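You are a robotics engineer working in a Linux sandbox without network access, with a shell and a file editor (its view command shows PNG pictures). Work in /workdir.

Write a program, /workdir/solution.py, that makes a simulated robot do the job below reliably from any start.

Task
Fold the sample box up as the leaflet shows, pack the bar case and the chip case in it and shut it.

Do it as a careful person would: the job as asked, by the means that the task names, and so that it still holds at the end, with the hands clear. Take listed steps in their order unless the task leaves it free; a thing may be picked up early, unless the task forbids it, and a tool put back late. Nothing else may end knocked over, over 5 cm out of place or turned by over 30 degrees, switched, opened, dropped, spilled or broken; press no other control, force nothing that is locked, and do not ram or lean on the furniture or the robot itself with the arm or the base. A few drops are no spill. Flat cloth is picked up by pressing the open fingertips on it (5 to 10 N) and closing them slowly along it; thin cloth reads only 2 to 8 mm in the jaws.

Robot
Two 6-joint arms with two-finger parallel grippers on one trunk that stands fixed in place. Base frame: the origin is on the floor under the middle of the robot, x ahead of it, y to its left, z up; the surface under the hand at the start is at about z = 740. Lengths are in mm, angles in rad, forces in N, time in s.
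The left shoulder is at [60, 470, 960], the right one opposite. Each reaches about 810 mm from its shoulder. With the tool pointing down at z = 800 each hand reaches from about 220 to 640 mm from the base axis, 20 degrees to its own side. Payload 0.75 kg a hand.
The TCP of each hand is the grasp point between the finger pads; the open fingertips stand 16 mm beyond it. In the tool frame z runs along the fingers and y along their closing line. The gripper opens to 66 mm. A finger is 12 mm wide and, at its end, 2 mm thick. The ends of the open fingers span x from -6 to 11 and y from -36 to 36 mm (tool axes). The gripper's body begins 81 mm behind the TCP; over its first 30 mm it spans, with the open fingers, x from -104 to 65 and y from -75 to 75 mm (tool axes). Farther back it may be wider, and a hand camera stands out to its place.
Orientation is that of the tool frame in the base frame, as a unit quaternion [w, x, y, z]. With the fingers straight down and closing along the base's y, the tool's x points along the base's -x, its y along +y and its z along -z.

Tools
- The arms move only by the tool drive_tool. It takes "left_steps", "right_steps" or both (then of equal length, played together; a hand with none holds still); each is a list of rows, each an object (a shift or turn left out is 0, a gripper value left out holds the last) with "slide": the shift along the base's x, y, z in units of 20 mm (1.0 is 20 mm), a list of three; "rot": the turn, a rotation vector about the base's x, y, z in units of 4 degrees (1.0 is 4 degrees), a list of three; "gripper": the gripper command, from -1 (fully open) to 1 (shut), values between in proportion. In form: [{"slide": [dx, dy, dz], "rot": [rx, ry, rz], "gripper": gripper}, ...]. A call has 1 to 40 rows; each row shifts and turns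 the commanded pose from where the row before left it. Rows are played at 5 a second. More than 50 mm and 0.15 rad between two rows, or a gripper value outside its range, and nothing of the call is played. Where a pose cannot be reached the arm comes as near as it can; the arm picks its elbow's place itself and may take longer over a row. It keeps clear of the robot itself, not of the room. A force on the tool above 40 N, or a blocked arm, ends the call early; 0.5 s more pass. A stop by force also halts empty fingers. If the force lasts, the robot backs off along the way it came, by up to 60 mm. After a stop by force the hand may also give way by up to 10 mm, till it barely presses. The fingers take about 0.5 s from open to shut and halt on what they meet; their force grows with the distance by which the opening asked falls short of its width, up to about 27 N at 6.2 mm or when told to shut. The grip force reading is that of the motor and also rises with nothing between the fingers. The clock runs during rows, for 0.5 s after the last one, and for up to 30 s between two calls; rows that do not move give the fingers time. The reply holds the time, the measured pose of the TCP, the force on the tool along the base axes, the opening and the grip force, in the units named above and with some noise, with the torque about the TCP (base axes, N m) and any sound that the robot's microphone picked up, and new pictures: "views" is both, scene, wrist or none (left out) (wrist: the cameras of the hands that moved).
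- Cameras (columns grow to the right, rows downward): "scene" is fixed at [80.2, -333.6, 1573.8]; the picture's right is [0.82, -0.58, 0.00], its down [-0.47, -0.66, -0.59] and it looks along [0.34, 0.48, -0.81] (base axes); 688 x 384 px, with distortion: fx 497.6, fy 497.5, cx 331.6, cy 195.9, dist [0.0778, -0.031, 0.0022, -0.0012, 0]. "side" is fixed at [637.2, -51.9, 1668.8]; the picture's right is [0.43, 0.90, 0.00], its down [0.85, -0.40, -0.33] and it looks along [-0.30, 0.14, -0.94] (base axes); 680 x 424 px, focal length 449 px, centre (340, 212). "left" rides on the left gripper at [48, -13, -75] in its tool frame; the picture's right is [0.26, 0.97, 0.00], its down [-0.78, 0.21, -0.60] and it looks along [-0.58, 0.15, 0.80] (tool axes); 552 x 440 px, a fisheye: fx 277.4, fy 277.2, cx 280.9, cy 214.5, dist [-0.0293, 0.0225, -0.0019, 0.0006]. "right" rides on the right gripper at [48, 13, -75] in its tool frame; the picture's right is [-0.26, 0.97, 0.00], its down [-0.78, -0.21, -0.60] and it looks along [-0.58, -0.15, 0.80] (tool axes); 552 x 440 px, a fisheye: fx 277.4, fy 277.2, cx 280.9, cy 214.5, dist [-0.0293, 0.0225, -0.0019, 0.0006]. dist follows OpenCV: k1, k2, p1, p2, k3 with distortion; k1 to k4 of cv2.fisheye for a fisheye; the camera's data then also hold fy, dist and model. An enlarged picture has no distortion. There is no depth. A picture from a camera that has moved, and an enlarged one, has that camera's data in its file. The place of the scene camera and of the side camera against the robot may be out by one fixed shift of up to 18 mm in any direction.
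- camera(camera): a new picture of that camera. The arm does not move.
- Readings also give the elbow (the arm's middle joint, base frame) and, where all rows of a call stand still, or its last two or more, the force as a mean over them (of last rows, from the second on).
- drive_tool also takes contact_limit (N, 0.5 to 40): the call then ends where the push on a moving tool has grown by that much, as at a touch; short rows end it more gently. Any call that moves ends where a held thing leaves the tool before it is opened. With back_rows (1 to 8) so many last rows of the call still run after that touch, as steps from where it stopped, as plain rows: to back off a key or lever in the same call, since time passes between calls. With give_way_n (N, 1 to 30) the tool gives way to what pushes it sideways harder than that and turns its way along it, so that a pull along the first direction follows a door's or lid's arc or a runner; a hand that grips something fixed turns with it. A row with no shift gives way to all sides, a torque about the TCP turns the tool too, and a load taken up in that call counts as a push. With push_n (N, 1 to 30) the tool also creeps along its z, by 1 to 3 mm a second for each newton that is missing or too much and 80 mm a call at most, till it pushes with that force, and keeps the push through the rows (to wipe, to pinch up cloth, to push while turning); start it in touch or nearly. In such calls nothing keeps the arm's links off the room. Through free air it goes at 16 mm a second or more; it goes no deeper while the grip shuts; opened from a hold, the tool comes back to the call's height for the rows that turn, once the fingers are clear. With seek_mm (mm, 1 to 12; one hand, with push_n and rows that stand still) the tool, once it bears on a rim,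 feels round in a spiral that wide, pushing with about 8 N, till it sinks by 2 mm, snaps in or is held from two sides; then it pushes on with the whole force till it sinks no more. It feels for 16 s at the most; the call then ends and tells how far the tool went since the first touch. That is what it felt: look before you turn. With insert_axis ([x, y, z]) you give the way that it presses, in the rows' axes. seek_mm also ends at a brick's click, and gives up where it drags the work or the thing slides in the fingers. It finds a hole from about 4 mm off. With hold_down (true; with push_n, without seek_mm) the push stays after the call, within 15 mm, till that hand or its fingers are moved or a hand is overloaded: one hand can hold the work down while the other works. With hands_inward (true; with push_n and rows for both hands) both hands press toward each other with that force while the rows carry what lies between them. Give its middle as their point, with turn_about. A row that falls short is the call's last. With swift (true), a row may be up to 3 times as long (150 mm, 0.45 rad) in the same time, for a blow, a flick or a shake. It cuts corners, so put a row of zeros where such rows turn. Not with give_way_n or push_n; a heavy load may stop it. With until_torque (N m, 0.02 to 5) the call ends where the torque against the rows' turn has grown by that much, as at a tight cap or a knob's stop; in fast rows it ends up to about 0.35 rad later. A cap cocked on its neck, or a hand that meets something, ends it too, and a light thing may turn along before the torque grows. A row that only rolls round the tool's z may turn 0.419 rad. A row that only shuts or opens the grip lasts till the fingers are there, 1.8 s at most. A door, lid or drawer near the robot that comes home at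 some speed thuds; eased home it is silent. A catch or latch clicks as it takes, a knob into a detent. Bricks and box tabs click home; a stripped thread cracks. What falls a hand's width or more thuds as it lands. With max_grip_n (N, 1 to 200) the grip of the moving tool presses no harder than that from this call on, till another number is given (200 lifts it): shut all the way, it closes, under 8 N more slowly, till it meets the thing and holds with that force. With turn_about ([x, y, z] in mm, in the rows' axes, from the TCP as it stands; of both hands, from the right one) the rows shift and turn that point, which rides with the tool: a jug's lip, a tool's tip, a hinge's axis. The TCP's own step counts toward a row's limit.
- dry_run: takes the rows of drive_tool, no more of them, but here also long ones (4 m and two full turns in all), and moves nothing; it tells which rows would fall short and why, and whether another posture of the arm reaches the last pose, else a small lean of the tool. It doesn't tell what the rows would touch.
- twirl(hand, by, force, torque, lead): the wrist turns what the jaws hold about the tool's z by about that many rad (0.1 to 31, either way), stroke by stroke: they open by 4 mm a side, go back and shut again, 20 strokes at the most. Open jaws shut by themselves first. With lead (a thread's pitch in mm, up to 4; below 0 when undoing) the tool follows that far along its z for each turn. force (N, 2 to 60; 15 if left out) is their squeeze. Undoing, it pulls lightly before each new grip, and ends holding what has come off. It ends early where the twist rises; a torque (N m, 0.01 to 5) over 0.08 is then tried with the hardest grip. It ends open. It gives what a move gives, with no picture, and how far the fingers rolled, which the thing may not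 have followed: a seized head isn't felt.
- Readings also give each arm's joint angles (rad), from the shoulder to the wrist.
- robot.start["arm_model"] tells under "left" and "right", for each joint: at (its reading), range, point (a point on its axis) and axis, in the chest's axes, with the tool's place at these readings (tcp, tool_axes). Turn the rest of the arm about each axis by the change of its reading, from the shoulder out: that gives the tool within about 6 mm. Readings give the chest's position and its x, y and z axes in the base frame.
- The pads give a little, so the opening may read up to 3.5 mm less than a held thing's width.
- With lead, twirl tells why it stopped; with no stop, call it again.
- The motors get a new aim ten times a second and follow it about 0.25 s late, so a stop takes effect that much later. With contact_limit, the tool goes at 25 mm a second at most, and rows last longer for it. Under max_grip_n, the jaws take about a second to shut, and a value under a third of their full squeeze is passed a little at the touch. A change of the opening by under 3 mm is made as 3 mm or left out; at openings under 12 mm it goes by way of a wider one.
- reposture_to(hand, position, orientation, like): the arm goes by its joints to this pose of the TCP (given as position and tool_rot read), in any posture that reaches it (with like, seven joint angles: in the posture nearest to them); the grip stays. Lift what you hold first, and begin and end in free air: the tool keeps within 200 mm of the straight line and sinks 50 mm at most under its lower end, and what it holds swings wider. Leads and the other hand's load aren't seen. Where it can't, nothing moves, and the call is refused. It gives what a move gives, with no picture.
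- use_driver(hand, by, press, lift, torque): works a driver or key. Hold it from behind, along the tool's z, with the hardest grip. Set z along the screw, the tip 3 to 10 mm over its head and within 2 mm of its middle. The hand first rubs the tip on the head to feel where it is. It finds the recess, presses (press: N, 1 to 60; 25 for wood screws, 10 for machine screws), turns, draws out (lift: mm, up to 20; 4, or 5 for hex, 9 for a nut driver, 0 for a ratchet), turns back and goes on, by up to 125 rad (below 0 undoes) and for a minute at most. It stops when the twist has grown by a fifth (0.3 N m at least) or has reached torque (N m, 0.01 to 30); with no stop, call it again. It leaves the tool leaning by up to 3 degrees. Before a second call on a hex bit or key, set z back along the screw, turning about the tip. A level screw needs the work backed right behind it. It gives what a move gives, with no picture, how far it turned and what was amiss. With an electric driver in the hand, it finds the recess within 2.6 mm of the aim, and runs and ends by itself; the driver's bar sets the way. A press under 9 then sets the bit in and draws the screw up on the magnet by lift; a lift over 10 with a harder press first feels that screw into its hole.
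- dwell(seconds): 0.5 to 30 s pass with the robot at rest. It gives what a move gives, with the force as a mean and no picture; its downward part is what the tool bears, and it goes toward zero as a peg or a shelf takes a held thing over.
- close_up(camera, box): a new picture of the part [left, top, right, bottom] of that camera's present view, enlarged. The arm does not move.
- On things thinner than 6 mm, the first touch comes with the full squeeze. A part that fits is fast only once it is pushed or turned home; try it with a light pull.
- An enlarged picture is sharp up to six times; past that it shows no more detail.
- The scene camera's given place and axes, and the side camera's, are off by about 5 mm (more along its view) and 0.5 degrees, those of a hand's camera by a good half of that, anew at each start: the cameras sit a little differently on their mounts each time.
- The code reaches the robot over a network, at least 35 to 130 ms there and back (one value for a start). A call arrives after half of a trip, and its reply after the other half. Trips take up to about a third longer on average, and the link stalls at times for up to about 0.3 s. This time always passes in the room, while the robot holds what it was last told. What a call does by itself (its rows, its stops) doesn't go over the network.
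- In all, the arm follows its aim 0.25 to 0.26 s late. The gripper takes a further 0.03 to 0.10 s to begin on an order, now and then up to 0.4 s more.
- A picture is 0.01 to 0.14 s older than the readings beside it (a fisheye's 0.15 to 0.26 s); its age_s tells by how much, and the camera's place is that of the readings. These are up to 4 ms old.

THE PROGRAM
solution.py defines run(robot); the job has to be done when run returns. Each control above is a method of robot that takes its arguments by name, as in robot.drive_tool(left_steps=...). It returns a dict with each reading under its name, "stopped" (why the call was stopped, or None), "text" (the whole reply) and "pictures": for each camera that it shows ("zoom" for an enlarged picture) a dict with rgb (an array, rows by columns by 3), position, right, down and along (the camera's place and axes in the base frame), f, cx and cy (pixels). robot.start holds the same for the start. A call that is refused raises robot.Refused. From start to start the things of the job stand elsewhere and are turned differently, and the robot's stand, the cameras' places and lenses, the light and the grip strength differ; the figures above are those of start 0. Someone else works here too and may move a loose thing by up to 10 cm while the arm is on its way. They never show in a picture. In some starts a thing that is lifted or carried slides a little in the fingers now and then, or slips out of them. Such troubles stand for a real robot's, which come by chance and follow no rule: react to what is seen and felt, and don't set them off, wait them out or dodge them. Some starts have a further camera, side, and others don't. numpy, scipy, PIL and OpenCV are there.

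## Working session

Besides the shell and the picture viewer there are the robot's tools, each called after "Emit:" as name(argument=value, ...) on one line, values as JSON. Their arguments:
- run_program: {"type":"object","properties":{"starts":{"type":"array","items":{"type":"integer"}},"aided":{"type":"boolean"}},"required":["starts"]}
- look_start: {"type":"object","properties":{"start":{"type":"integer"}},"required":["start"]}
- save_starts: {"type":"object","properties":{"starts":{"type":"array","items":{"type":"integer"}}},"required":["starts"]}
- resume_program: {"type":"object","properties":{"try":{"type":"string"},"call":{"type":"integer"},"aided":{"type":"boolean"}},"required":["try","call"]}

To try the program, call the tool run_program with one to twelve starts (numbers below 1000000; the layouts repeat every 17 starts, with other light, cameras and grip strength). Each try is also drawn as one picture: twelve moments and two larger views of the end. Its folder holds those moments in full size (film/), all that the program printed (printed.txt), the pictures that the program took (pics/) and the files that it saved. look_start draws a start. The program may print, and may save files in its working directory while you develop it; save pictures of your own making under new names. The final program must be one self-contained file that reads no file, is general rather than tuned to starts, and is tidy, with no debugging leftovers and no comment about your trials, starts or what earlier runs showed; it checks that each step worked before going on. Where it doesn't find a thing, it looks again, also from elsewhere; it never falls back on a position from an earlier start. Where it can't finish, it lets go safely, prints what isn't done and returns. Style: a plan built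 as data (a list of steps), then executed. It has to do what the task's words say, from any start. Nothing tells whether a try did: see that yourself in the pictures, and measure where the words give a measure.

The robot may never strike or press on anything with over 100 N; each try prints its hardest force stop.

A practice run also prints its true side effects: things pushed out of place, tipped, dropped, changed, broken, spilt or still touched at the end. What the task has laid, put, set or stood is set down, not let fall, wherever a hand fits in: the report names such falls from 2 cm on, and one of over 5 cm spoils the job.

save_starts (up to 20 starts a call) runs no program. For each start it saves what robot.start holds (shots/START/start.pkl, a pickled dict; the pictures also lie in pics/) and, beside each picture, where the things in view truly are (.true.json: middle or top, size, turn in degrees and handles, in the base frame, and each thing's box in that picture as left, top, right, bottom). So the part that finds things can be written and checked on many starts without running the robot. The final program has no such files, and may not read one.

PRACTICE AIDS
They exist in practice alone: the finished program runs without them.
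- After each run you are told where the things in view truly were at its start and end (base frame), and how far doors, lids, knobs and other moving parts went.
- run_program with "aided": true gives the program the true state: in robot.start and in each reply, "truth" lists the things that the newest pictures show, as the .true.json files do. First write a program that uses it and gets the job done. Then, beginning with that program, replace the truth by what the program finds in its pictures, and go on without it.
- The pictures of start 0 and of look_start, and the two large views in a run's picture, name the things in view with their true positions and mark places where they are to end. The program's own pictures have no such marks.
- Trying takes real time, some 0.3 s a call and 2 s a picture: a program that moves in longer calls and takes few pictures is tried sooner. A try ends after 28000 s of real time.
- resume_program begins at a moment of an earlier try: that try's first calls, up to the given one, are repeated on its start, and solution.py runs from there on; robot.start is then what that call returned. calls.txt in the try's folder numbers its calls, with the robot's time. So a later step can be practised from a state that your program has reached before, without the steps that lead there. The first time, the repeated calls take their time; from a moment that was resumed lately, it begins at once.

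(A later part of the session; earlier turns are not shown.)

```bash
cd /workdir && sed -n 312,370p src/6_job.py; cat src/4_moving.py src/5_tracking.py
```

```text
                  speed=25, rest=2)
        hand.work(pinch(8, 22).opened(16), spin=10, rest=4)
        for _ in range(5):
            hand.work(pinch(16, hand.width).opened(0), spin=10, rest=3)
            hand.work(pinch(-4, 10).opened(None), spin=20, rest=2)
            if hand.width < 10.5:
                break
        else:
            raise Trouble('the tabs stick on the base')
        hand.jaws(hand.width + 20, rest=2)
        hand.rise(100)
        hand.work(self.box.at((-14, -130, 120), rot_x(15) @ DOWN, 66), rest=1)
        self.box.angles.update({'wall top': 80, 'inner wall': 100})
        self.box.doubts.update({'wall top': 3.0, 'inner wall': 3.0})
        self.expect(hand, 'front wall', 90, 80)

    def seat_tabs(self):
        """Press on the wall's top till the tabs click into their slots."""
        self.centre()
        self.press(Hold('front', (0, -50, 61), 35, 16 + 3 * self.attempt))
        self.release()
        if self.rig.clicks < 2:
            raise Trouble('the tabs have not clicked home')
        self.box.angles.update({'wall top': 85, 'inner wall': 95})

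    def on_flap(self, wall, lid, flap, opening=None, along=18):
        turn = wall + lid + flap
        return self.box.at(on_lid(wall, lid, 102.8) + along * toward(turn), rot_x(turn - 90) @ DOWN, opening)

    def lead_flap(self, hand, *stages):
        """Lead the gripped flap through stages of the back wall's, the lid's and its own angle."""
        hand.work(*[self.on_flap(*angles) for a, b in zip(stages, stages[1:])
                    for angles in np.linspace(a, b, int(np.abs(np.subtract(a, b)).max() / 7) + 2)[1:]], speed=70)

    def chain(self):
        return [self.box.angles[crease] for crease in ('back wall', 'lid', 'flap')]

    def see_profile(self, *creases):
        """Take the back hand round to where it sees back wall, lid and flap from the side."""
        hand = self.hand('back')
        self.rise(hand)
        hand.travel(self.box.at((-110, 130, 205), rot_z(-10) @ DOWN, 66))
        self.look(hand, self.box, *creases)
        return hand

    def raise_back_wall(self):
        """Lift the flap, grip it and draw lid and back wall up by it."""
        hand = self.hand('back')

        def tip(v, z):
            return self.box.at((0, v, z), rot_x(-46) @ DOWN, 40, V)

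        if self.box.angles['back wall'] < 15:
            self.lift_edge(hand, 'flap', (0, 267.5), V, DOWN, 58)
            hand.travel(tip(282, 40))
            hand.go(tip(277, 4), rest=1)
            stages = [(0, 14, 30), (3, 30, 25), (40, 28, 10), (70, 12, 5), (95, 0, 0)]
            hand.work(tip(258, 3), self.on_flap(*stages[0], 40), speed=40)
        else:
# ---------------------------------------------------------------- moving

ROOM = Frame()
ROW = 0.2


def row_between(start, end):
    """The row that takes the commanded pose of the fingertips toward an end, and the pose that it reaches."""
    grasp = [tips - 16 * axes[:, 2] for tips, axes in (start, end)]
    shift, turn = grasp[1] - grasp[0], rotvec(end[1] @ start[1].T)
    share = 1 / max(1, norm(shift) / 48, norm(turn) / 0.145)
    axes = rotation(share * turn) @ start[1]
    row = {'slide': (share * shift / 20).tolist(), 'rot': (np.degrees(share * turn) / 4).tolist()}
    return row, (grasp[0] + share * shift + 16 * axes[:, 2], axes)


class Hand:
    """One arm, and the commands that bring its fingertips to a pose in spite of its soft joints."""
    LAG = vec(2.6, 18.8, 8, 2.6, 3.4, 3.3) / 1000           # rad by which friction holds a joint back
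    STIFFNESS = vec(150, 300, 230, 70, 50, 15) * 1000       # N mm per rad
    SAG = vec(0, 35, -10, 0, 3, 0) / 1000                   # rad, and below per mm of the hand's lever
    SAG_BY_LEVER = vec(0, -80, -10, 50, 160, 0) / 1e6

    def __init__(self, rig, side):
        self.rig, self.side = rig, side
        self.arm = Arm(rig.reply['arm_model'][side], vec(*rig.reply['chest position']))
        self.own = Frame(mirror=1 if side == 'left' else -1)
        self.errors, self.sense = np.zeros((2, 6))
        self.picked_at = None
        self.halt()

    def halt(self):
        """Take the pose that is read as the one that is commanded, as the robot does at a stop."""
        self.sent, self.aimed, self.trim = self.read(), self.joints(), np.zeros(6)

    def read(self):
        w, *xyz = self.rig.reply[f'{self.side}_tool_rot']
        axes = Rotation.from_quat([*xyz, w]).as_matrix()
        return vec(*self.rig.reply[f'{self.side}_position']) + 16 * axes[:, 2], axes

    def joints(self):
        return self.arm.inverse(*self.read(), vec(*self.rig.reply[f'{self.side}_joint angles'])[Arm.JOINTS])

    @property
    def width(self):
        return self.rig.reply[f'{self.side}_width']

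    def aim(self):
        return self.arm.forward(self.aimed + self.errors)[:2]

    def here(self):
        tips, axes = self.aim()
        return Pose(ROOM, tips - vec(0, 0, TABLE), axes, None)

    def miss(self):
        """The shift and the turn from where the hand is to where it is meant to be."""
        (tips, axes), (true_tips, true_axes, _) = self.aim(), self.arm.forward(self.joints() + self.errors)
        return tips - true_tips, rotvec(axes @ true_axes.T)

    def ease(self, pose):
        return self.arm.ease(*pose.in_room())

    def command(self, joints, sense, push):
        """The pose to command for true joints that are reached in a sense while exerting a force."""
        _, axes, jacobian = self.arm.forward(joints)
        lever = -jacobian[2] - np.cross(jacobian[3:].T, -110 * axes[:, 2])[:, 2]
        give = self.SAG + self.SAG_BY_LEVER * lever + self.LAG * sense + jacobian[:3].T @ push / self.STIFFNESS
        tips, axes, _ = self.arm.forward(joints - self.errors + give)
        return tips + self.trim[:3], rotation(self.trim[3:]) @ axes

    def work(self, *poses, speed=120, spin=32, push=(0, 0, 0), rest=0):
        """Pass through poses in straight lines, exerting a force given in their frame, then stand for some rows."""
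        push = poses[0].frame.in_room()[1] @ vec(*push)
        (tips, axes), joints, commands = self.aim(), self.joints() + self.errors, []
        for pose in poses:
            end_tips, end_axes = pose.in_room()
            shift, turn = end_tips - tips, rotvec(end_axes @ axes.T)
            count = int(max(norm(shift) / speed, np.degrees(norm(turn)) / spin) / ROW - 1e-6) + 1
            for share in np.arange(1, count + 1) / count:
                change = self.arm.inverse(tips + share * shift, rotation(share * turn) @ axes, joints) - joints
                joints = joints + change
                sense = self.sense = np.where(np.abs(change) > 4e-4, np.sign(change), self.sense)
                if push.any():
                    strain = self.arm.forward(joints)[2][:3].T @ push / self.STIFFNESS
                    sense = np.where(np.abs(change) > 3e-3, sense, 0.7 * np.clip(2 * strain / self.LAG, -1, 1))
                commands.append((self.command(joints, sense, push), pose.opening))
            tips, axes = end_tips, end_axes
        for row in range(rest):
            commands.append((self.command(joints, 0, push) if push.any() and row >= 2 else commands[-1][0], None))
        self.play(commands)
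        self.aimed = joints - self.errors

    def play(self, commands):
        while commands:
            rows, sent = [], [self.sent]
            for target, opening in commands[:40]:
                row, reached = row_between(sent[-1], target)
                rows.append(row if opening is None else {**row, 'gripper': float(np.clip(1 - opening / 33, -1, 1))})
                sent.append(reached)
            reply = self.rig.call('drive_tool', **{f'{self.side}_steps': rows})
            stop, done = reply['stopped'], len(rows)
            if stop and 'left the tool' in stop and not (self.picked_at and self.width < 40):
                row = re.search(r'row (\d+)', stop)
                done = int(row[1]) if row else done
                self.sent = sent[done]
                self.rig.take_up_commands()
            elif stop:
                for hand in self.rig.hands.values():
                    hand.halt()
                raise Trouble(stop.split(';')[0])
            elif 'out of reach' in reply['text']:
                self.sent, self.aimed = sent[done], self.joints()
                raise Trouble(f'the {self.side} hand fell short')
            self.sent, commands = sent[done], commands[done:]

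    def go(self, *poses, gain=1.0, **how):
        """Move through free air, and trim later commands by the miss."""
        self.work(*poses, **how)
        shift, turn = self.miss()
        self.trim += gain * np.r_[np.clip(shift, -8, 8), 0.5 * turn]

    def settle(self):
        for _ in range(3):
            if norm(self.miss()[0]) > 0.8:
                self.go(self.here(), gain=0.6)

    def travel(self, pose, speed=200):
        """Go straight to a pose, turning the tool the way that the joints allow."""
        if self.ease(pose) < -0.2:
            raise Trouble(f'the {self.side} hand cannot reach there')
        (start, _), end = self.aim(), pose.in_room()
        first, last = self.aimed + self.errors, self.arm.solve(*end)
        count = int(np.abs(last - first).max() / 0.4) + 1
        way = [Pose(ROOM, start + share * (end[0] - start) - vec(0, 0, TABLE),
                    self.arm.forward(first + share * (last - first))[1], pose.opening)
               for share in np.arange(1, count) / count]
        self.go(*way, pose, speed=speed, rest=1)

    def jaws(self, opening, rest=3):
        self.work(self.here().opened(opening), rest=rest)

    def rise(self, height, speed=120):
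        here = self.here()
        if here.tips[2] < height - 1:
            self.work(here.shifted(0, 0, height - here.tips[2]), speed=speed)

    def back_off(self, distance):
        here = self.here()
        self.work(here.shifted(*-distance * here.axes[:, 2]), speed=80)


class Rig:
    """The robot, its latest readings and its two hands."""

    def __init__(self, robot):
        self.robot, self.reply, self.clicks = robot, robot.start, 0
        self.hands = {side: Hand(self, side) for side in HANDS}

    def call(self, name, **arguments):
        try:
            reply = getattr(self.robot, name)(**arguments)
        except self.robot.Refused as refusal:
            raise Trouble(f'{name} was refused: {refusal}') from refusal
        if 'left_position' in reply:
            self.reply = reply
        self.clicks += sum(line.count('click') for line in reply['text'].splitlines() if line.startswith('heard'))
        return reply

    def wait(self, seconds):
        self.call('dwell', seconds=seconds)

    def picture(self, camera):
        return self.call('camera', camera=camera)['pictures'][camera]

    def take_up_commands(self):
        """Command again what a harmless stop has reset."""
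        self.call('drive_tool', **{f'{side}_steps': [row_between(hand.read(), hand.sent)[0]]
                                   for side, hand in self.hands.items()})


# ---------------------------------------------------------------- keeping track

class Eye:
    """A hand's camera and its seat in the fingertips' frame."""

    def __init__(self, hand, shot):
        tips, axes = hand.read()
        view = View(shot, np.ones(3))
        self.hand, self.seats = hand, []
        self.told = axes.T @ (view.eye - tips), axes.T @ view.axes
        self.seat = self.told

    def refine(self, view):
        """Improve the seat with one more picture of the open fingers."""
        self.seats.append(fit_seat(View(view.shot, view.white), *self.told, self.hand.width))
        change = np.median(self.seats, 0)
        self.seat = self.told[0] + change[:3], rotation(change[3:]) @ self.told[1]

    def camera(self, shot, errors):
        """The camera's pose at a shot, as a function of a change of the joint errors."""
        view, arm = View(shot, np.ones(3)), self.hand.arm
        axes = Rotation.from_matrix(view.axes @ self.told[1].T).as_matrix()
        joints = arm.inverse(view.eye - axes @ self.told[0], axes, self.hand.joints()) + errors

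        def pose(change):
            tips, axes, _ = arm.forward(joints + change)
            return tips + axes @ self.seat[0], axes @ self.seat[1]

        return pose


class Tracker:
    """The things' poses and the arms' joint errors, kept as one Gaussian that each hand's picture narrows."""
    PASSING = np.diag([0] * 3 + [0.003 ** 2] * 6)       # the part of the joint errors that changes with posture

    def __init__(self, rig, things):
        shots = rig.reply['pictures']
        self.rig, self.things = rig, things
        self.whites = {camera: white_of(shot['rgb']) for camera, shot in shots.items()}
        self.eyes = {side: Eye(hand, shots[side]) for side, hand in rig.hands.items()}
        self.errors = {side: np.zeros(6) for side in HANDS}
        self.slots = {side: np.arange(6) + 6 * i for i, side in enumerate(HANDS)}
        self.slots.update({thing.name: np.arange(3) + 12 + 3 * i for i, thing in enumerate(things)})
        self.covariance = np.diag([0.03 ** 2] * 12 + [1.0] * 3 * len(things))

    def view(self, camera):
        view = View(self.rig.picture(camera), self.whites[camera])
        if camera in self.eyes:
            view.eye, view.axes = self.eyes[camera].camera(view.shot, self.errors[camera])(0)
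        return view

    def loosen(self, thing, shift, turn):
        """Allow for a thing having moved."""
        slot = self.slots[thing.name]
        self.covariance[slot, slot] += vec(shift, shift, turn) ** 2

    def search(self, thing, views, yaws, reach):
        """Look for a thing all over the table; return whether it was found."""
        score, pose = locate(thing, views, yaws, reach)
        if score > 0.6:
            thing.pose = pose
            self.loosen(thing, 30, 8)
        return score > 0.6

    def update(self, thing, side, view, wide=False):
        """Take in a hand's picture of a thing; return whether it agrees with what is known."""
        chosen = np.r_[self.slots[thing.name], self.slots[side]]
        prior = self.covariance[np.ix_(chosen, chosen)] + self.PASSING
        camera = self.eyes[side].camera(view.shot, self.errors[side])
        first = np.zeros(3)
        if wide:
            view.eye, view.axes = camera(0)
            first = locate(thing, [view], thing.pose[2] + np.arange(-12, 13, 6), 60)[1] - thing.pose
        result = fit(thing, view, camera, prior, first)
        surprise = np.abs(result.change) / np.sqrt(np.diag(prior))
        if result.found < 25 or result.against > 8 + 0.2 * result.found or surprise[:3].max() > 4:
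            return False
        gain = self.covariance[:, chosen] @ np.linalg.inv(prior)
        change = gain @ result.change
        self.covariance -= gain @ (prior - result.covariance) @ gain.T
        for other in self.things:
            other.pose = other.pose + change[self.slots[other.name]]
        for name, hand in self.rig.hands.items():
            self.errors[name] = self.errors[name] + change[self.slots[name]]
            hand.errors = hand.errors + change[self.slots[name]]
        self.rig.hands[side].errors = self.errors[side] + result.change[3:] - change[self.slots[side]]
        thing.angles.update(result.angles)
        return True
```

```bash
cd /workdir && cat src/1_geometry.py src/2_models.py hooks.py
```

```text
"""Fold the sample box as its leaflet shows, pack both cases in it and shut it.

Lengths are in mm and forces in N; angles are in degrees, but for the arms' joints.
The box frame has u across the box (away from the robot), v from the front wall to the lid
and z up from the table. The "back" hand is the one on the lid's side, the other is the "front" hand.
"""
import re
from collections import namedtuple

import cv2
import numpy as np
from scipy.linalg import block_diag
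from scipy.spatial.transform import Rotation

TABLE = 740.0
HANDS = ('left', 'right')


class Trouble(Exception):
    """A step did not go as it should."""


# ---------------------------------------------------------------- geometry

def vec(*parts):
    return np.array(parts, float)


def sin(angle):
    return np.sin(np.radians(angle))


def cos(angle):
    return np.cos(np.radians(angle))


def norm(v):
    return np.linalg.norm(v, axis=-1)


def unit(v):
    return v / np.maximum(norm(v), 1e-9)[..., None]


def rotation(rotvec):
    return Rotation.from_rotvec(rotvec).as_matrix()


def rotvec(matrix):
    return Rotation.from_matrix(matrix).as_rotvec()


def about(axis, angle):
    """The turn by an angle about a unit axis."""
    x, y, z = axis
    cross = np.array([[0, -z, y], [z, 0, -x], [-y, x, 0]], float)
    return np.eye(3) + sin(angle) * cross + (1 - cos(angle)) * cross @ cross


def rot_x(angle):
    return about((1, 0, 0), angle)


def rot_y(angle):
    return about((0, 1, 0), angle)


def rot_z(angle):
    return about((0, 0, 1), angle)


def tool_axes(along, closing):
    """Tool axes with the fingers along one direction and closing along another."""
    z = unit(along)
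    y = unit(closing - z * (closing @ z))
    return np.column_stack([np.cross(y, z), y, z])


DOWN = tool_axes(vec(0, 0, -1), vec(0, 1, 0))


class Frame:
    """A level place: its pose is x, y and yaw; mirror is -1 where its second axis is turned over."""

    def __init__(self, pose=(0, 0, 0), mirror=1):
        self.pose, self.mirror, self.level = vec(*pose), mirror, TABLE

    def in_room(self, pose=None):
        """The frame's origin and axes."""
        x, y, yaw = self.pose if pose is None else pose
        return vec(x, y, self.level), rot_z(yaw) * vec(1, self.mirror, 1)

    def at(self, point, axes, opening=None, finger=None):
        """The pose that brings the grip to a point, or else the fingertip that lies in the direction finger."""
        tips = vec(*point) - 3 * axes[:, 0]
        if finger is not None:
            tips -= opening / 2 * axes[:, 1] * np.sign(axes[:, 1] @ finger)
        return Pose(self, tips, axes, opening)


class Pose(namedtuple('Pose', 'frame tips axes opening')):
    """The middle between the fingertips and the tool's axes in a frame; an opening of None keeps the jaws."""

    def shifted(self, *shift):
        return self._replace(tips=self.tips + shift)

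    def opened(self, opening):
        return self._replace(opening=opening)

    def in_room(self):
        origin, axes = self.frame.in_room()
        return origin + axes @ self.tips, axes @ self.axes * vec(1, self.frame.mirror, 1)


class Arm:
    """Kinematics from the six moving joints to the middle between the fingertips."""
    JOINTS = [0, 1, 3, 4, 5, 6]

    def __init__(self, model, chest):
        self.zero = np.array(model['at'])[self.JOINTS]
        self.limits = np.array(model['range'])[self.JOINTS]
        self.points = np.array(model['point'])[self.JOINTS] + chest
        self.axes = unit(np.array(model['axis'])[self.JOINTS])
        self.tool = Rotation.from_matrix(np.array(model['tool_axes']).T).as_matrix()
        self.tips = np.array(model['tcp']) + chest + 16 * self.tool[:, 2]

    def forward(self, joints):
        """The tips' place, the tool's axes and the Jacobian (shift above, turn below)."""
        turn, shift, points, axes = np.eye(3), np.zeros(3), [], []
        for point, axis, angle in zip(self.points, self.axes, np.degrees(joints - self.zero)):
            points.append(turn @ point + shift)
            axes.append(turn @ axis)
            turn = turn @ about(axis, angle)
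            shift = points[-1] - turn @ point
        tips, axes = turn @ self.tips + shift, np.array(axes)
        return tips, turn @ self.tool, np.vstack([np.cross(axes, tips - points).T, axes.T])

    def inverse(self, tips, axes, joints):
        """The joints near the given ones that reach a pose."""
        joints = np.array(joints, float)
        for _ in range(40):
            place, turn, jacobian = self.forward(joints)
            error = np.r_[tips - place, 200 * rotvec(axes @ turn.T)]
            if np.abs(error).max() < 0.01:
                break
            jacobian[3:] *= 200
            step = np.linalg.solve(jacobian.T @ jacobian + 4 * np.eye(6), jacobian.T @ error)
            joints += step * min(1, 0.3 / np.abs(step).max())
        return joints

    def solve(self, tips, axes):
        """The joints that reach a pose in the working posture, elbow up."""
        joints = vec(0.8, 0.6, 1.5, 0, 1, 0)
        _, turn, jacobian = self.forward(joints)
        roll = np.arctan2(axes[:, 0] @ turn[:, 1], axes[:, 0] @ turn[:, 0])
        joints[5] = roll * np.sign(jacobian[3:, 5] @ turn[:, 2])
        joints = self.inverse(tips, axes, joints)
        joints[5] = (joints[5] + np.pi) % (2 * np.pi) - np.pi
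        return joints

    def ease(self, tips, axes):
        """Above zero where a pose is clear of full stretch, a straight wrist and the joints' stops."""
        joints = self.solve(tips, axes)
        stretch = norm(tips - 216 * axes[:, 2] - self.points[1])
        room = min((joints - self.limits[:, 0]).min(), (self.limits[:, 1] - joints).min())
        return min((590 - stretch) / 100, joints[4] - 0.3, 2 * room)


# ---------------------------------------------------------------- the things

Panel = namedtuple('Panel', 'parent hinge outward outline')
CARD = 3.0

# tint weighs a colour so that the paint comes out above grey, by at least a share of its brightness
Paint = namedtuple('Paint', 'tint share hue spread labelled')
BROWN = Paint(np.float32([1, 0, -1]), 0.24, 31, 12, False)
BLUE = Paint(np.float32([-1, 0, 1]), 0.32, 218, 12, True)
RED = Paint(np.float32([1, -1, 0]), 0.36, 1, 11, True)


def blank():
    """The flat blank's panels; those at +u are 'far', those at -u 'near'."""
    def both(*half):
        return [*half, *[(-u, v) for u, v in half[::-1]]]

    panels = {
        'base': Panel(None, None, None, both((71.5, -56.5), (71.5, 56.5))),
        'front wall': Panel('base', (0, -56.5), (0, -1), both((72, -114.3), (72, -56.5))),
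        'wall top': Panel('front wall', (0, -114.3), (0, -1), both((68.5, -121.2), (68.5, -114.3))),
        'inner wall': Panel('wall top', (0, -121.2), (0, -1), both((66, -177.5), (68.5, -121.2))),
        'back wall': Panel('base', (0, 56.5), (0, 1), both((71.5, 56.5), (71.5, 114.6))),
        'lid': Panel('back wall', (0, 114.6), (0, 1), both((67.5, 114.6), (67.5, 217.4))),
        'flap': Panel('lid', (0, 217.4), (0, 1), both((62, 217.4), (50.5, 267.5)))}
    side = [(71.5, -53.3), (129.5, -53.3), (129.5, 53.3), (71.5, 53.3)]
    ear = [(74.5, 53.3), (128, 53.3), (128, 93), (118, 113), (74.5, 113)]
    wing = [(66.7, 121), (76, 123), (87, 130), (98, 144), (108, 160), (117, 176), (117, 191), (66.7, 211)]
    tab = [(21, -177.5), (23, -180.3), (55, -180.3), (57, -177.5)]
    for name, s in (('far', 1), ('near', -1)):
        panels[f'{name} side'] = Panel('base', (s * 71.5, 0), (s, 0), side * vec(s, 1))
        panels[f'{name} wing'] = Panel('lid', (s * 66.7, 0), (s, 0), wing * vec(s, 1))
        panels[f'{name} tab'] = Panel('inner wall', (0, -177.5), (0, -1), tab * vec(s, 1))
        for end, e in (('back', 1), ('front', -1)):
            panels[f'{name} {end} ear'] = Panel(f'{name} side', (0, e * 53.3), (0, e), ear * vec(s, e))
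    return panels


class Thing(Frame):
    """Convex slabs on hinges that lie on the table, and what is known of their pose.

    doubts tell by how much each crease may differ from its angle.
    """

    def __init__(self, name, panels, thickness, paint):
        super().__init__(vec(400, 0, 0))
        self.name, self.panels, self.thickness, self.paint = name, panels, thickness, paint
        self.angles = dict.fromkeys(panels, 0.0)
        self.doubts = dict.fromkeys(panels, 0.0)
        self.planes = np.tile(vec(0, 0, 1, 1e6), (len(panels), 10, 1))
        self.corners, samples = [], []
        for i, panel in enumerate(panels.values()):
            outline = np.c_[panel.outline, np.zeros(len(panel.outline))]
            faces = [vec(0, 0, s * thickness / 2) for s in (1, -1)]
            self.corners.append(np.vstack([outline + face for face in faces]))
            planes = [np.r_[unit(face), thickness / 2] for face in faces]
            for a, b in zip(outline, np.roll(outline, -1, 0)):
                normal = np.cross(unit(b - a), (0, 0, 1))
                normal *= np.sign(normal @ (a - outline.mean(0)))
                planes.append(np.r_[normal, normal @ a])
                edges = [(a + face, b + face) for face in faces] + [(a + faces[0], a + faces[1])]
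                for start, end in edges:
                    count = int((norm(end - start) - 3) / 4)
                    for along in (np.arange(count) + 1) / (count + 1):
                        samples.append(np.r_[i, start + along * (end - start), unit(end - start)])
            self.planes[i, :len(planes)] = planes
        samples = np.array(samples)
        self.owner, self.points, self.tangents = samples[:, 0].astype(int), samples[:, 1:4], samples[:, 4:]

    def placed(self, pose=None, angles=None):
        """For each panel the turn and the shift from the flat drawing to the robot's frame."""
        angles = {**self.angles, **(angles or {})}
        origin, axes = self.in_room(pose)
        found = {}
        for name, panel in self.panels.items():
            if panel.parent is None:
                found[name] = axes, origin + vec(0, 0, self.thickness / 2)
                continue
            turn, shift = found[panel.parent]
            fold, hinge = about((panel.outward[1], -panel.outward[0], 0), angles[name]), vec(*panel.hinge, 0)
            found[name] = turn @ fold, shift + turn @ (hinge - fold @ hinge)
        return np.array([f[0] for f in found.values()]), np.array([f[1] for f in found.values()])

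    def edges(self, placed):
        """Points along all edges, and the edges' directions there."""
        turns, shifts = placed[0][self.owner], placed[1][self.owner]
        return np.einsum('nij,nj->ni', turns, self.points) + shifts, np.einsum('nij,nj->ni', turns, self.tangents)

    def extent(self):
        """How far the thing reaches beyond its origin along the robot's axes."""
        return self.edges(self.placed())[0].max(0) - self.in_room()[0]

    def depth(self, placed, eye, rays):
        """How far along each ray the thing is hit; infinite where it is missed."""
        normals = np.einsum('nij,nmj->nmi', placed[0], self.planes[..., :3])
        gaps = self.planes[..., 3] - np.einsum('nmi,ni->nm', normals, eye - placed[1])
        rates = (normals.reshape(-1, 3) @ rays.T).reshape(*gaps.shape, -1) + 1e-12
        hits = gaps[..., None] / rates
        enter, leave = np.where(rates < 0, hits, 0).max(1), np.where(rates > 0, hits, np.inf).min(1)
        return np.where(enter < leave, enter, np.inf).min(0)


def sample_box():
    return Thing('sample box', blank(), CARD, BROWN)


def case(name, length, width, paint):
    outline = [(-1, -1), (1, -1), (1, 1), (-1, 1)] * vec(length, width) / 2
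    return Thing(name, {name: Panel(None, None, None, outline)}, 16.0, paint)




# ================================================================ DEV HOOKS
import pickle, glob, sys
np.set_printoptions(precision=1, suppress=True, linewidth=200)
import builtins
_OUT = []
def print(*a, loud=False):
    t = ' '.join(map(str, a)); _OUT.append(t); open('dev.txt', 'w').write('\n'.join(_OUT) + '\n')
    if loud or not t.startswith((' ', '===')): builtins.print(t[:110])
TRUTH = {}; LOG = []; STATES = {}; N = [0]; SHOWN = {}
def _short(k): return ''.join(w[0] for w in k.split()) if k != 'lid' else k
def _true_angles(job):
    out = {}
    for k, v in TRUTH.items():
        if 'now' in v:
            far, near = ('right', 'left') if job.box.mirror > 0 else ('left', 'right')
            out[k.replace('sample box ', '').replace(far, 'far').replace(near, 'near').replace('lid wing', 'wing').replace('lid flap', 'flap')] = v['now']
    return out
_call = Rig.call
def call(self, name, **k):
    r = _call(self, name, **k); N[0] += 1
    if r.get('pictures'):
        TRUTH.clear(); TRUTH.update({t['name']: t for t in r.get('truth', [])})
    for l in r['text'].split('\n'):
        if l.startswith('heard') or 'out of reach' in l: print(f'   ![{N[0]}]', l[:120])
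    if r.get('stopped'): print(f'   STOP[{N[0]}]', r['stopped'][:100])
    return r
Rig.call = call
_update = Tracker.update; _fit = fit; LAST = [None]
def fit(*a, **k):
    LAST[0] = _fit(*a, **k); return LAST[0]
def update(self, thing, side, view, wide=False):
    before = dict(n=N[0], side=side, name=thing.name, pose=thing.pose.copy(), mirror=thing.mirror, angles=dict(thing.angles), doubts=dict(thing.doubts), errors=self.errors[side].copy(),
                  seat=self.eyes[side].seat, told=self.eyes[side].told, white=view.white, cov=self.covariance.copy(), truth=dict(TRUTH), wide=wide, ta=_true_angles(JOB[0]))
    r = _update(self, thing, side, view, wide); f = LAST[0]; t = TRUTH.get(thing.name); LOG.append(dict(before, fit=tuple(f), ok=r))
    ta = _true_angles(JOB[0]); txt = ''
    if thing is JOB[0].box:
        for k, v in thing.angles.items():
            tv = ta.get(k)
            if thing.doubts[k] > 5 or tv is not None and abs(v - tv - SHOWN.get(k, 0)) > 3.5:
                txt += f' {_short(k)}={v:.0f}' + ('' if tv is None else f'/{tv:.0f}'); SHOWN[k] = 0 if tv is None else v - tv
    d = '' if not t else np.r_[thing.pose[:2] - t['centre'][:2], (thing.pose[2] - t['yaw'] + 90) % 180 - 90]
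    if VERBOSE or not r or txt: print(f'  [{N[0]}]{side[0]} {thing.name[:3]} {f.found}/{f.against} mv{f.change[:3]} d{d}{txt}' + ('' if r else ' BAD'))
    return r
Tracker.update = update
_locate = locate
def locate(thing, views, *a, **k):
    r = _locate(thing, views, *a, **k)
    if (len(views) > 1 or a[1] < 20) and (VERBOSE or r[0] < .3): print(f'  [{N[0]}] locate {thing.name} {r[0]:.2f} {r[1]}')
    return r
JOB = [None]; PREV = {}
def probe(tag=''):
    job = JOB[0]; job.rig.picture('side' if 'side' in job.tracker.whites else 'scene'); b = TRUTH.get('sample box', {}); ta = _true_angles(job)
    txt = ' '.join(f'{_short(k)}={v:.0f}' for k, v in sorted(ta.items()) if abs(v - PREV.get(k, 0)) > 1.5 and not PREV.update({k: v}))
    print(f'      {tag} box', *[int(x) for x in b.get('centre', [])], b.get('yaw'), b.get('tilt'), txt)
_work = Hand.work
def work(self, *poses, **k):
    f = sys._getframe(1)
    while f.f_code.co_name in ('go', 'travel', 'rise', 'jaws', 'settle', 'back_off', '<listcomp>'): f = f.f_back
    try: _work(self, *poses, **k)
    finally:
        name = f.f_code.co_name; Q = JOB[0].box.in_room()[1]; e = -self.miss()[0] @ Q
        if name in TRACE or name in PROBE or norm(e) > 12:
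            print(f'    [{N[0]}]{self.side[0]} {name}:{f.f_lineno - f.f_code.co_firstlineno} e{e} F{(self.rig.reply[self.side + "_wrist_force"] @ Q).round().astype(int)} w{self.width}/{self.rig.reply[self.side + "_grip_force"]}')
        if name in PROBE and (k.get('push') is not None or name != 'shut') and sys._getframe(1).f_code.co_name not in ('go', 'rise'): probe()
Hand.work = work
def _key(r): return (*r['left_position'], *r['right_position'], *r['left_joint angles'])
def mark(job, number):
    job.rig.wait(.5); robot, reply = job.rig.robot, job.rig.reply; job.rig.robot = job.rig.reply = None
    def flat(o): return {k: v for k, v in o.__dict__.items() if k not in ('rig', 'hand', 'things', 'eyes', 'hands', 'arm', 'own')}
    S = dict(v2=1, number=number, n=N[0], holding=job.holding and tuple(job.holding), clicks=job.rig.clicks, model=MODEL[0], tracker=flat(job.tracker), hands={s: flat(h) for s, h in job.rig.hands.items()},
             eyes={s: flat(e) for s, e in job.tracker.eyes.items()}, things=[{k: getattr(t, k) for k in ('pose', 'mirror', 'angles', 'doubts')} for t in job.tracker.things])
    job.rig.robot, job.rig.reply = robot, reply; STATES[_key(reply)] = pickle.dumps(S)
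    pickle.dump(STATES, open('state.pkl', 'wb')); pickle.dump((LOG, MODEL[0]), open('log.pkl', 'wb'))
    print(f'=== {number} {PLAN[number].title} | call {N[0]} t {reply["time_s"]:.0f}')
MODEL = [None]
def run(robot):
    first = 0; S = None
    if robot.start['time_s'] > 0:
        for f in sorted(glob.glob('/workdir/runs/*/state.pkl'))[::-1]:
            A = pickle.load(open(f, 'rb')); k = min(A, key=lambda k: np.abs(np.subtract(k, _key(robot.start))).max())
            if np.abs(np.subtract(k, _key(robot.start))).max() < .6: S = pickle.loads(A[k]); break
        robot.start.update(S['model']); robot.start['pictures'] = pickle.load(open('/workdir/shots/0/start.pkl', 'rb'))['pictures']
    MODEL[0] = {k: robot.start[k] for k in ('arm_model', 'chest position')}
    job = JOB[0] = Job(robot)
    if S:
        first = S['number'] + 1 + (S['number'] >= 5 and 'v2' not in S); N[0] = S['n']; job.holding = S['holding'] and Hold(*S['holding']); job.rig.clicks = S['clicks']; job.tracker.__dict__.update(S['tracker'])
        for s in HANDS: job.rig.hands[s].__dict__.update(S['hands'][s]); job.rig.hands[s].picked_at = None; job.tracker.eyes[s].__dict__.update(S['eyes'][s])
        for t, d in zip(job.tracker.things, S['things']): t.__dict__.update(d)
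    try:
        for number in range(first, min(UPTO + 1, len(PLAN))):
            if not carry_out(job, PLAN[number]):
                print('Not done:', PLAN[number].title); return
            mark(job, number)
            if number == 4: print('   errors', *[job.tracker.errors[s] * 1000 for s in HANDS])
    finally:
        pickle.dump((LOG, MODEL[0]), open('log.pkl', 'wb'))
```

```bash
cd /workdir && cat src/3_sight.py; ls runs | tail -15
```

```text
# ---------------------------------------------------------------- seeing

def white_of(rgb):
    """The colour that a camera gives to the table, scaled to a mean of 1."""
    pixels = cv2.GaussianBlur(rgb.astype(np.float32), (0, 0), 1.5).reshape(-1, 3) + 2
    light = pixels.mean(1)
    pixels = pixels[(light > np.percentile(light, 70)) & (pixels.max(1) < 252)]
    warmth = np.log(pixels[:, 0] / pixels[:, 2])
    white = np.median(pixels[np.abs(warmth - np.percentile(warmth, 30)) < 0.06], 0)
    return white / white.mean()


def sample(image, pixels, border=cv2.BORDER_CONSTANT):
    pixels = pixels.astype(np.float32)
    return cv2.remap(image, pixels[..., 0], pixels[..., 1], cv2.INTER_LINEAR, borderMode=border)


class View:
    """A picture with its camera's lens and pose."""

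    def __init__(self, shot, white):
        self.shot, self.white = shot, white
        self.eye = np.array(shot['position'], float)
        self.axes = np.column_stack([shot['right'], shot['down'], shot['along']])
        self.colour = cv2.GaussianBlur(shot['rgb'].astype(np.float32), (0, 0), 0.7) / white.astype(np.float32)
        self.light = self.colour.mean(-1) + 4
        self.lit = np.percentile(self.light, 92)

    def project(self, points):
        shot = self.shot
        x, y, z = np.moveaxis((points - self.eye) @ self.axes, -1, 0)
        if shot.get('model') == 'fisheye':
            radius = np.maximum(np.hypot(x, y), 1e-9)
            angle = np.minimum(np.arctan2(radius, z), 1.6)
            scale = angle * np.polyval([*shot['dist'][::-1], 1], angle ** 2) / radius
            x, y = x * scale, y * scale
        else:
            x, y = x / np.maximum(z, 1e-3), y / np.maximum(z, 1e-3)
            if shot.get('model'):
                k1, k2, p1, p2, k3 = shot['dist']
                square = np.minimum(x * x + y * y, 1.2)
                scale = np.polyval([k3, k2, k1, 1], square)
                x, y = (x * scale + 2 * p1 * x * y + p2 * (square + 2 * x * x),
                        y * scale + 2 * p2 * x * y + p1 * (square + 2 * y * y))
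        pixels = np.stack([shot['cx'] + shot['f'] * x, shot['cy'] + shot.get('fy', shot['f']) * y], -1)
        return np.clip(pixels, -9999, 9999)

    def shows(self, pixels):
        return ((pixels > 3) & (pixels < vec(*self.light.shape[::-1]) - 4)).all(-1)

    def evidence(self, paint):
        """1 on and inside what has the paint, -1 on bare ground, 0 on what is dark or of another colour."""
        smooth = cv2.GaussianBlur(self.colour, (0, 0), 1.0)
        light, hue = smooth.mean(-1) + 4, cv2.cvtColor(smooth, cv2.COLOR_RGB2HSV)[..., 0]
        own = (smooth @ paint.tint > paint.share * light) & (cos(hue - paint.hue) > cos(paint.spread))
        ground = (np.ptp(smooth, axis=-1) < 0.2 * light) & (light > 0.42 * self.lit)
        own = np.uint8(own & (light > 0.1 * self.lit))
        if paint.labelled:
            for rim in cv2.findContours(own, cv2.RETR_EXTERNAL, cv2.CHAIN_APPROX_SIMPLE)[0]:
                cv2.fillConvexPoly(own, cv2.convexHull(rim), 1)
        return np.where(own, 1, -1 * ground).astype(np.float32)


def locate(thing, views, yaws, reach, cell=4.0):
    """Search the table within reach of the thing's last place; return the best match (up to 1 a view) and its pose."""
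    size, half = int(340 / cell), int((reach + 340) / cell)
    steps = np.arange(-half, half + 1) * cell
    x, y = np.meshgrid(thing.pose[0] + steps, thing.pose[1] + steps)
    ground, within_reach = np.dstack([x, y, np.full_like(x, TABLE)]), (x > 120) & (x < 720) & (np.abs(y) < 520)
    plans = [sample(view.evidence(thing.paint), view.project(ground)) * within_reach for view in views]
    best = -np.inf, None
    for yaw in yaws:
        turns, shifts = thing.placed(vec(*thing.pose[:2], yaw))
        score = 0
        for view, plan in zip(views, plans):
            shape = np.zeros((2 * size + 1,) * 2, np.float32)
            for corners, turn, shift in zip(thing.corners, turns, shifts):
                rays = corners @ turn.T + shift - view.eye
                cast = view.eye[:2] + rays[:, :2] * (TABLE - view.eye[2]) / np.minimum(rays[:, 2:], -10)
                cv2.fillConvexPoly(shape, cv2.convexHull(np.int32(16 * ((cast - thing.pose[:2]) / cell + size))), 1, shift=4)
            ring = cv2.dilate(shape, np.ones((7, 7))) - shape
            match = cv2.matchTemplate(plan, shape, cv2.TM_CCORR) - cv2.matchTemplate(plan.clip(0), ring, cv2.TM_CCORR)
            score = score + match.clip(0) / max(1, shape.sum())
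        row, column = np.unravel_index(score.argmax(), score.shape)
        if score[row, column] > best[0]:
            best = score[row, column], vec(*(thing.pose[:2] + (vec(column, row) - half + size) * cell), yaw)
    return best


def scan(thing, view, crease):
    """The angle of a crease at which the thing best covers its colour; a hidden crease keeps its angle."""
    across, down = np.meshgrid(np.arange(-1.2, 1.2, 0.025), np.arange(-0.9, 0.9, 0.025))
    rays = np.dstack([np.sin(across) * np.cos(down), np.sin(down), np.cos(across) * np.cos(down)]).reshape(-1, 3)
    rays = rays @ view.axes.T
    evidence = sample(view.evidence(thing.paint), view.project(view.eye + rays)[None])[0]
    rays, evidence = rays[evidence != 0], evidence[evidence != 0]
    expected = thing.angles[crease]

    def score(angle):
        covered = np.isfinite(thing.depth(thing.placed(angles={crease: angle}), view.eye, rays))
        return evidence[covered].sum() - 0.3 * abs(angle - expected)

    return max([expected, *range(0, 130, 5)], key=score)


def visible_edges(thing, view, placed):
    """The edge samples in sight: their numbers, pixels, outward normals, and which of them face bare ground."""
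    points, tangents = thing.edges(placed)
    pixels = view.project(points)
    seen = np.flatnonzero(view.shows(pixels))
    rays = points[seen] - view.eye
    seen = seen[thing.depth(placed, view.eye, rays) > 1 - 0.7 / norm(rays)]
    rays = unit(points[seen] - view.eye)
    aside = unit(np.cross(rays, tangents[seen]))
    free = [[np.isinf(thing.depth(placed, view.eye, rays + s * gap * aside)) for gap in (0.001, 0.012)] for s in (1, -1)]
    free = np.all(free, 1)
    aside[free[1]] *= -1
    along = unit(view.project(points[seen] + 0.1 * tangents[seen]) - pixels[seen])
    normals = along[:, ::-1] * vec(1, -1)
    normals *= np.sign(((view.project(points[seen] + 0.1 * aside) - pixels[seen]) * normals).sum(1))[:, None]
    return seen, pixels[seen], normals, free[0] != free[1]


def strongest(steps, allowed, offsets, span):
    """For each profile the offset of its highest allowed step, and whether there is one."""
    score = np.where(allowed, steps, 0) * (1 - 0.5 * (offsets / span) ** 2)
    rows, best = np.arange(len(score)), np.clip(score.argmax(1), 1, len(offsets) - 2)
    before, peak, after = (steps[rows, best + k] for k in (-1, 0, 1))
    fine = np.clip(0.5 * (before - after) / np.minimum(before - 2 * peak + after, -1e-6), -1, 1)
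    return offsets[best] + 0.5 * fine, score.max(1) > 2


def profiles(image, pixels, normals, span):
    """Across each edge sample: the offsets, the fall of the image there, and its values inside and outside."""
    offsets = np.arange(-span - 3, span + 3.1, 0.5)
    values = sample(image, pixels[:, None] + normals[:, None] * offsets[:, None], cv2.BORDER_REPLICATE)
    return offsets[6:-6], values[:, 4:-8] - values[:, 8:-4], values[:, :-12], values[:, 12:]


def outline_offsets(thing, view, pixels, normals, span):
    """How far outward of each pixel the thing's colour gives way to the ground, and where it does so at all."""
    offsets, steps, inside, outside = profiles(view.colour @ thing.paint.tint, pixels, normals, span)
    _, _, light_inside, light_outside = profiles(view.light, pixels, normals, span)
    allowed = (inside > thing.paint.share * light_inside) & (outside / light_outside < 0.55 * inside / light_inside)
    return strongest(steps, allowed & (light_outside > 0.75 * light_inside), offsets, span)


def robust_step(jacobian, offsets, found, span, weight, pull):
    """The change of the unknowns that best explains the edge offsets, and its information matrix."""
    step = np.zeros(len(pull))
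    for turn in range(6):
        misfit = (offsets - jacobian @ step) / max(0.8, span / (2 + turn))
        weights = found / (1 + misfit ** 2) ** 2 / max(1, span / 4) ** 2
        information = jacobian.T @ (jacobian * weights[:, None]) + weight
        step = np.linalg.solve(information, jacobian.T @ (weights * offsets) + pull)
    return step, information


Fit = namedtuple('Fit', 'change covariance angles found against')


def fit(thing, view, camera, covariance, first=np.zeros(3), spans=(24, 16, 10, 6, 4, 3, 3)):
    """Fit the thing's outline to a hand's picture.

    The unknowns are the change of its pose (3), of the arm's joint errors (6), of the camera's seat (3)
    and of its doubtful creases. camera gives the camera's pose for such joint errors.
    """
    creases = [name for name, doubt in thing.doubts.items() if doubt]
    weight = np.linalg.inv(block_diag(covariance, np.diag([0.004 ** 2] * 3 + [thing.doubts[c] ** 2 for c in creases])))
    nudges = np.diag([0.05] * 3 + [1e-4] * 9 + [0.05] * len(creases))

    def pose_all(unknowns):
        view.eye, axes = camera(unknowns[3:9])
        view.axes = axes @ rotation(unknowns[9:12])
        angles = {c: thing.angles[c] + change for c, change in zip(creases, unknowns[12:])}
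        return thing.placed(thing.pose + unknowns[:3], angles), angles

    unknowns = np.r_[first, np.zeros(len(weight) - 3)]
    for span in spans:
        seen, pixels, normals, outer = visible_edges(thing, view, pose_all(unknowns)[0])
        if outer.sum() < 12:
            return Fit(np.zeros(9), covariance, {}, 0, 0)
        seen, pixels, normals = seen[outer], pixels[outer], normals[outer]
        offsets, found = outline_offsets(thing, view, pixels, normals, span)
        jacobian = np.empty((len(seen), len(unknowns)))
        for i, nudge in enumerate(nudges):
            points = thing.edges(pose_all(unknowns + nudge)[0])[0][seen]
            jacobian[:, i] = ((view.project(points) - pixels) * normals).sum(1) / nudge[i]
        step, information = robust_step(jacobian, offsets, found, span, weight, -weight @ unknowns)
        unknowns += step
    found &= np.abs(offsets - jacobian @ step) < 2
    across = pixels + normals * np.arange(-5, 6)[:, None, None]
    evidence, light = sample(view.evidence(thing.paint), across), sample(view.light, across)
    against = ~found & (np.abs(evidence.mean(0)) > 0.9) & (light.min(0) > np.maximum(0.7 * light.max(0), 0.25 * view.lit))
    return Fit(unknowns[:9], np.linalg.inv(information)[:9, :9], pose_all(unknowns)[1], found.sum(), against.sum())


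def finger_outline(opening, eye):
    """Points on both fingers' outlines as seen from eye, with the edges' directions and outward normals."""
    samples = []
    for s in (1, -1):
        corners = np.array([(x, s * (opening / 2 + y), -up) for up in (0, 45)
                            for low, high, inner, outer in [vec(-1.82, 8.02, 0.05, 1.9) + up * vec(-0.345, 0.208, 0.092, 0.407)]
                            for x, y in ((low, inner), (high, inner), (high, outer), (low, outer))])
        faces = [unit(np.cross(corners[(i + 1) % 4] - corners[i], corners[i + 4] - corners[i])) for i in range(4)]
        faces = [face * np.sign(face @ (corners[i] - corners.mean(0))) for i, face in enumerate(faces)]
        edges = [(i, i + 4, faces[i - 1], faces[i], np.linspace(0.05, 1, 20)) for i in range(4)]
        edges += [(i, i + 1, faces[i], vec(0, 0, 1), np.linspace(0.15, 0.85, 8)) for i in (0, 2)]
        for a, b, face, other, shares in edges:
            if (face @ (eye - corners[a])) * (other @ (eye - corners[a])) < 0:
                run = corners[b] - corners[a]
                samples += [(corners[a] + share * run, unit(run), face + other) for share in shares]
    return np.moveaxis(np.array(samples), 1, 0)


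def fit_seat(view, eye, axes, opening):
    """Where a hand's camera truly sits in the fingertips' frame, from the dark fingers in its picture."""
    points, tangents, outward = finger_outline(opening, eye)
    weight = np.diag(1 / vec(3, 3, 3, 0.005, 0.005, 0.005) ** 2)

    def project(unknowns, points):
        view.eye, view.axes = eye + unknowns[:3], rotation(unknowns[3:]) @ axes
        return view.project(points)

    unknowns = np.zeros(6)
    for span in (18, 12, 6, 3, 2):
        pixels = project(unknowns, points)
        normals = unit(view.project(points + 0.1 * tangents) - pixels)[:, ::-1] * vec(1, -1)
        normals *= np.sign(((view.project(points + 0.1 * outward) - pixels) * normals).sum(1))[:, None]
        offsets, steps, inside, outside = profiles(-view.light, pixels, normals, span)
        offsets, found = strongest(steps, (outside < 1.7 * inside) & (steps > 8), offsets, span)
        jacobian = np.column_stack([((project(unknowns + nudge, points) - pixels) * normals).sum(1) / nudge.sum()
                                    for nudge in np.diag([0.05] * 3 + [5e-4] * 3)])
        unknowns += robust_step(jacobian, offsets, found, span, weight, -weight @ unknowns)[0]
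    return unknowns


059_start32
060_start32
061_start32
062_start35
062_start37
062_start38
062_start39
062_start40
062_start41
062_start42
062_start43
062_start44
062_start45
062_start49
062_start50
```

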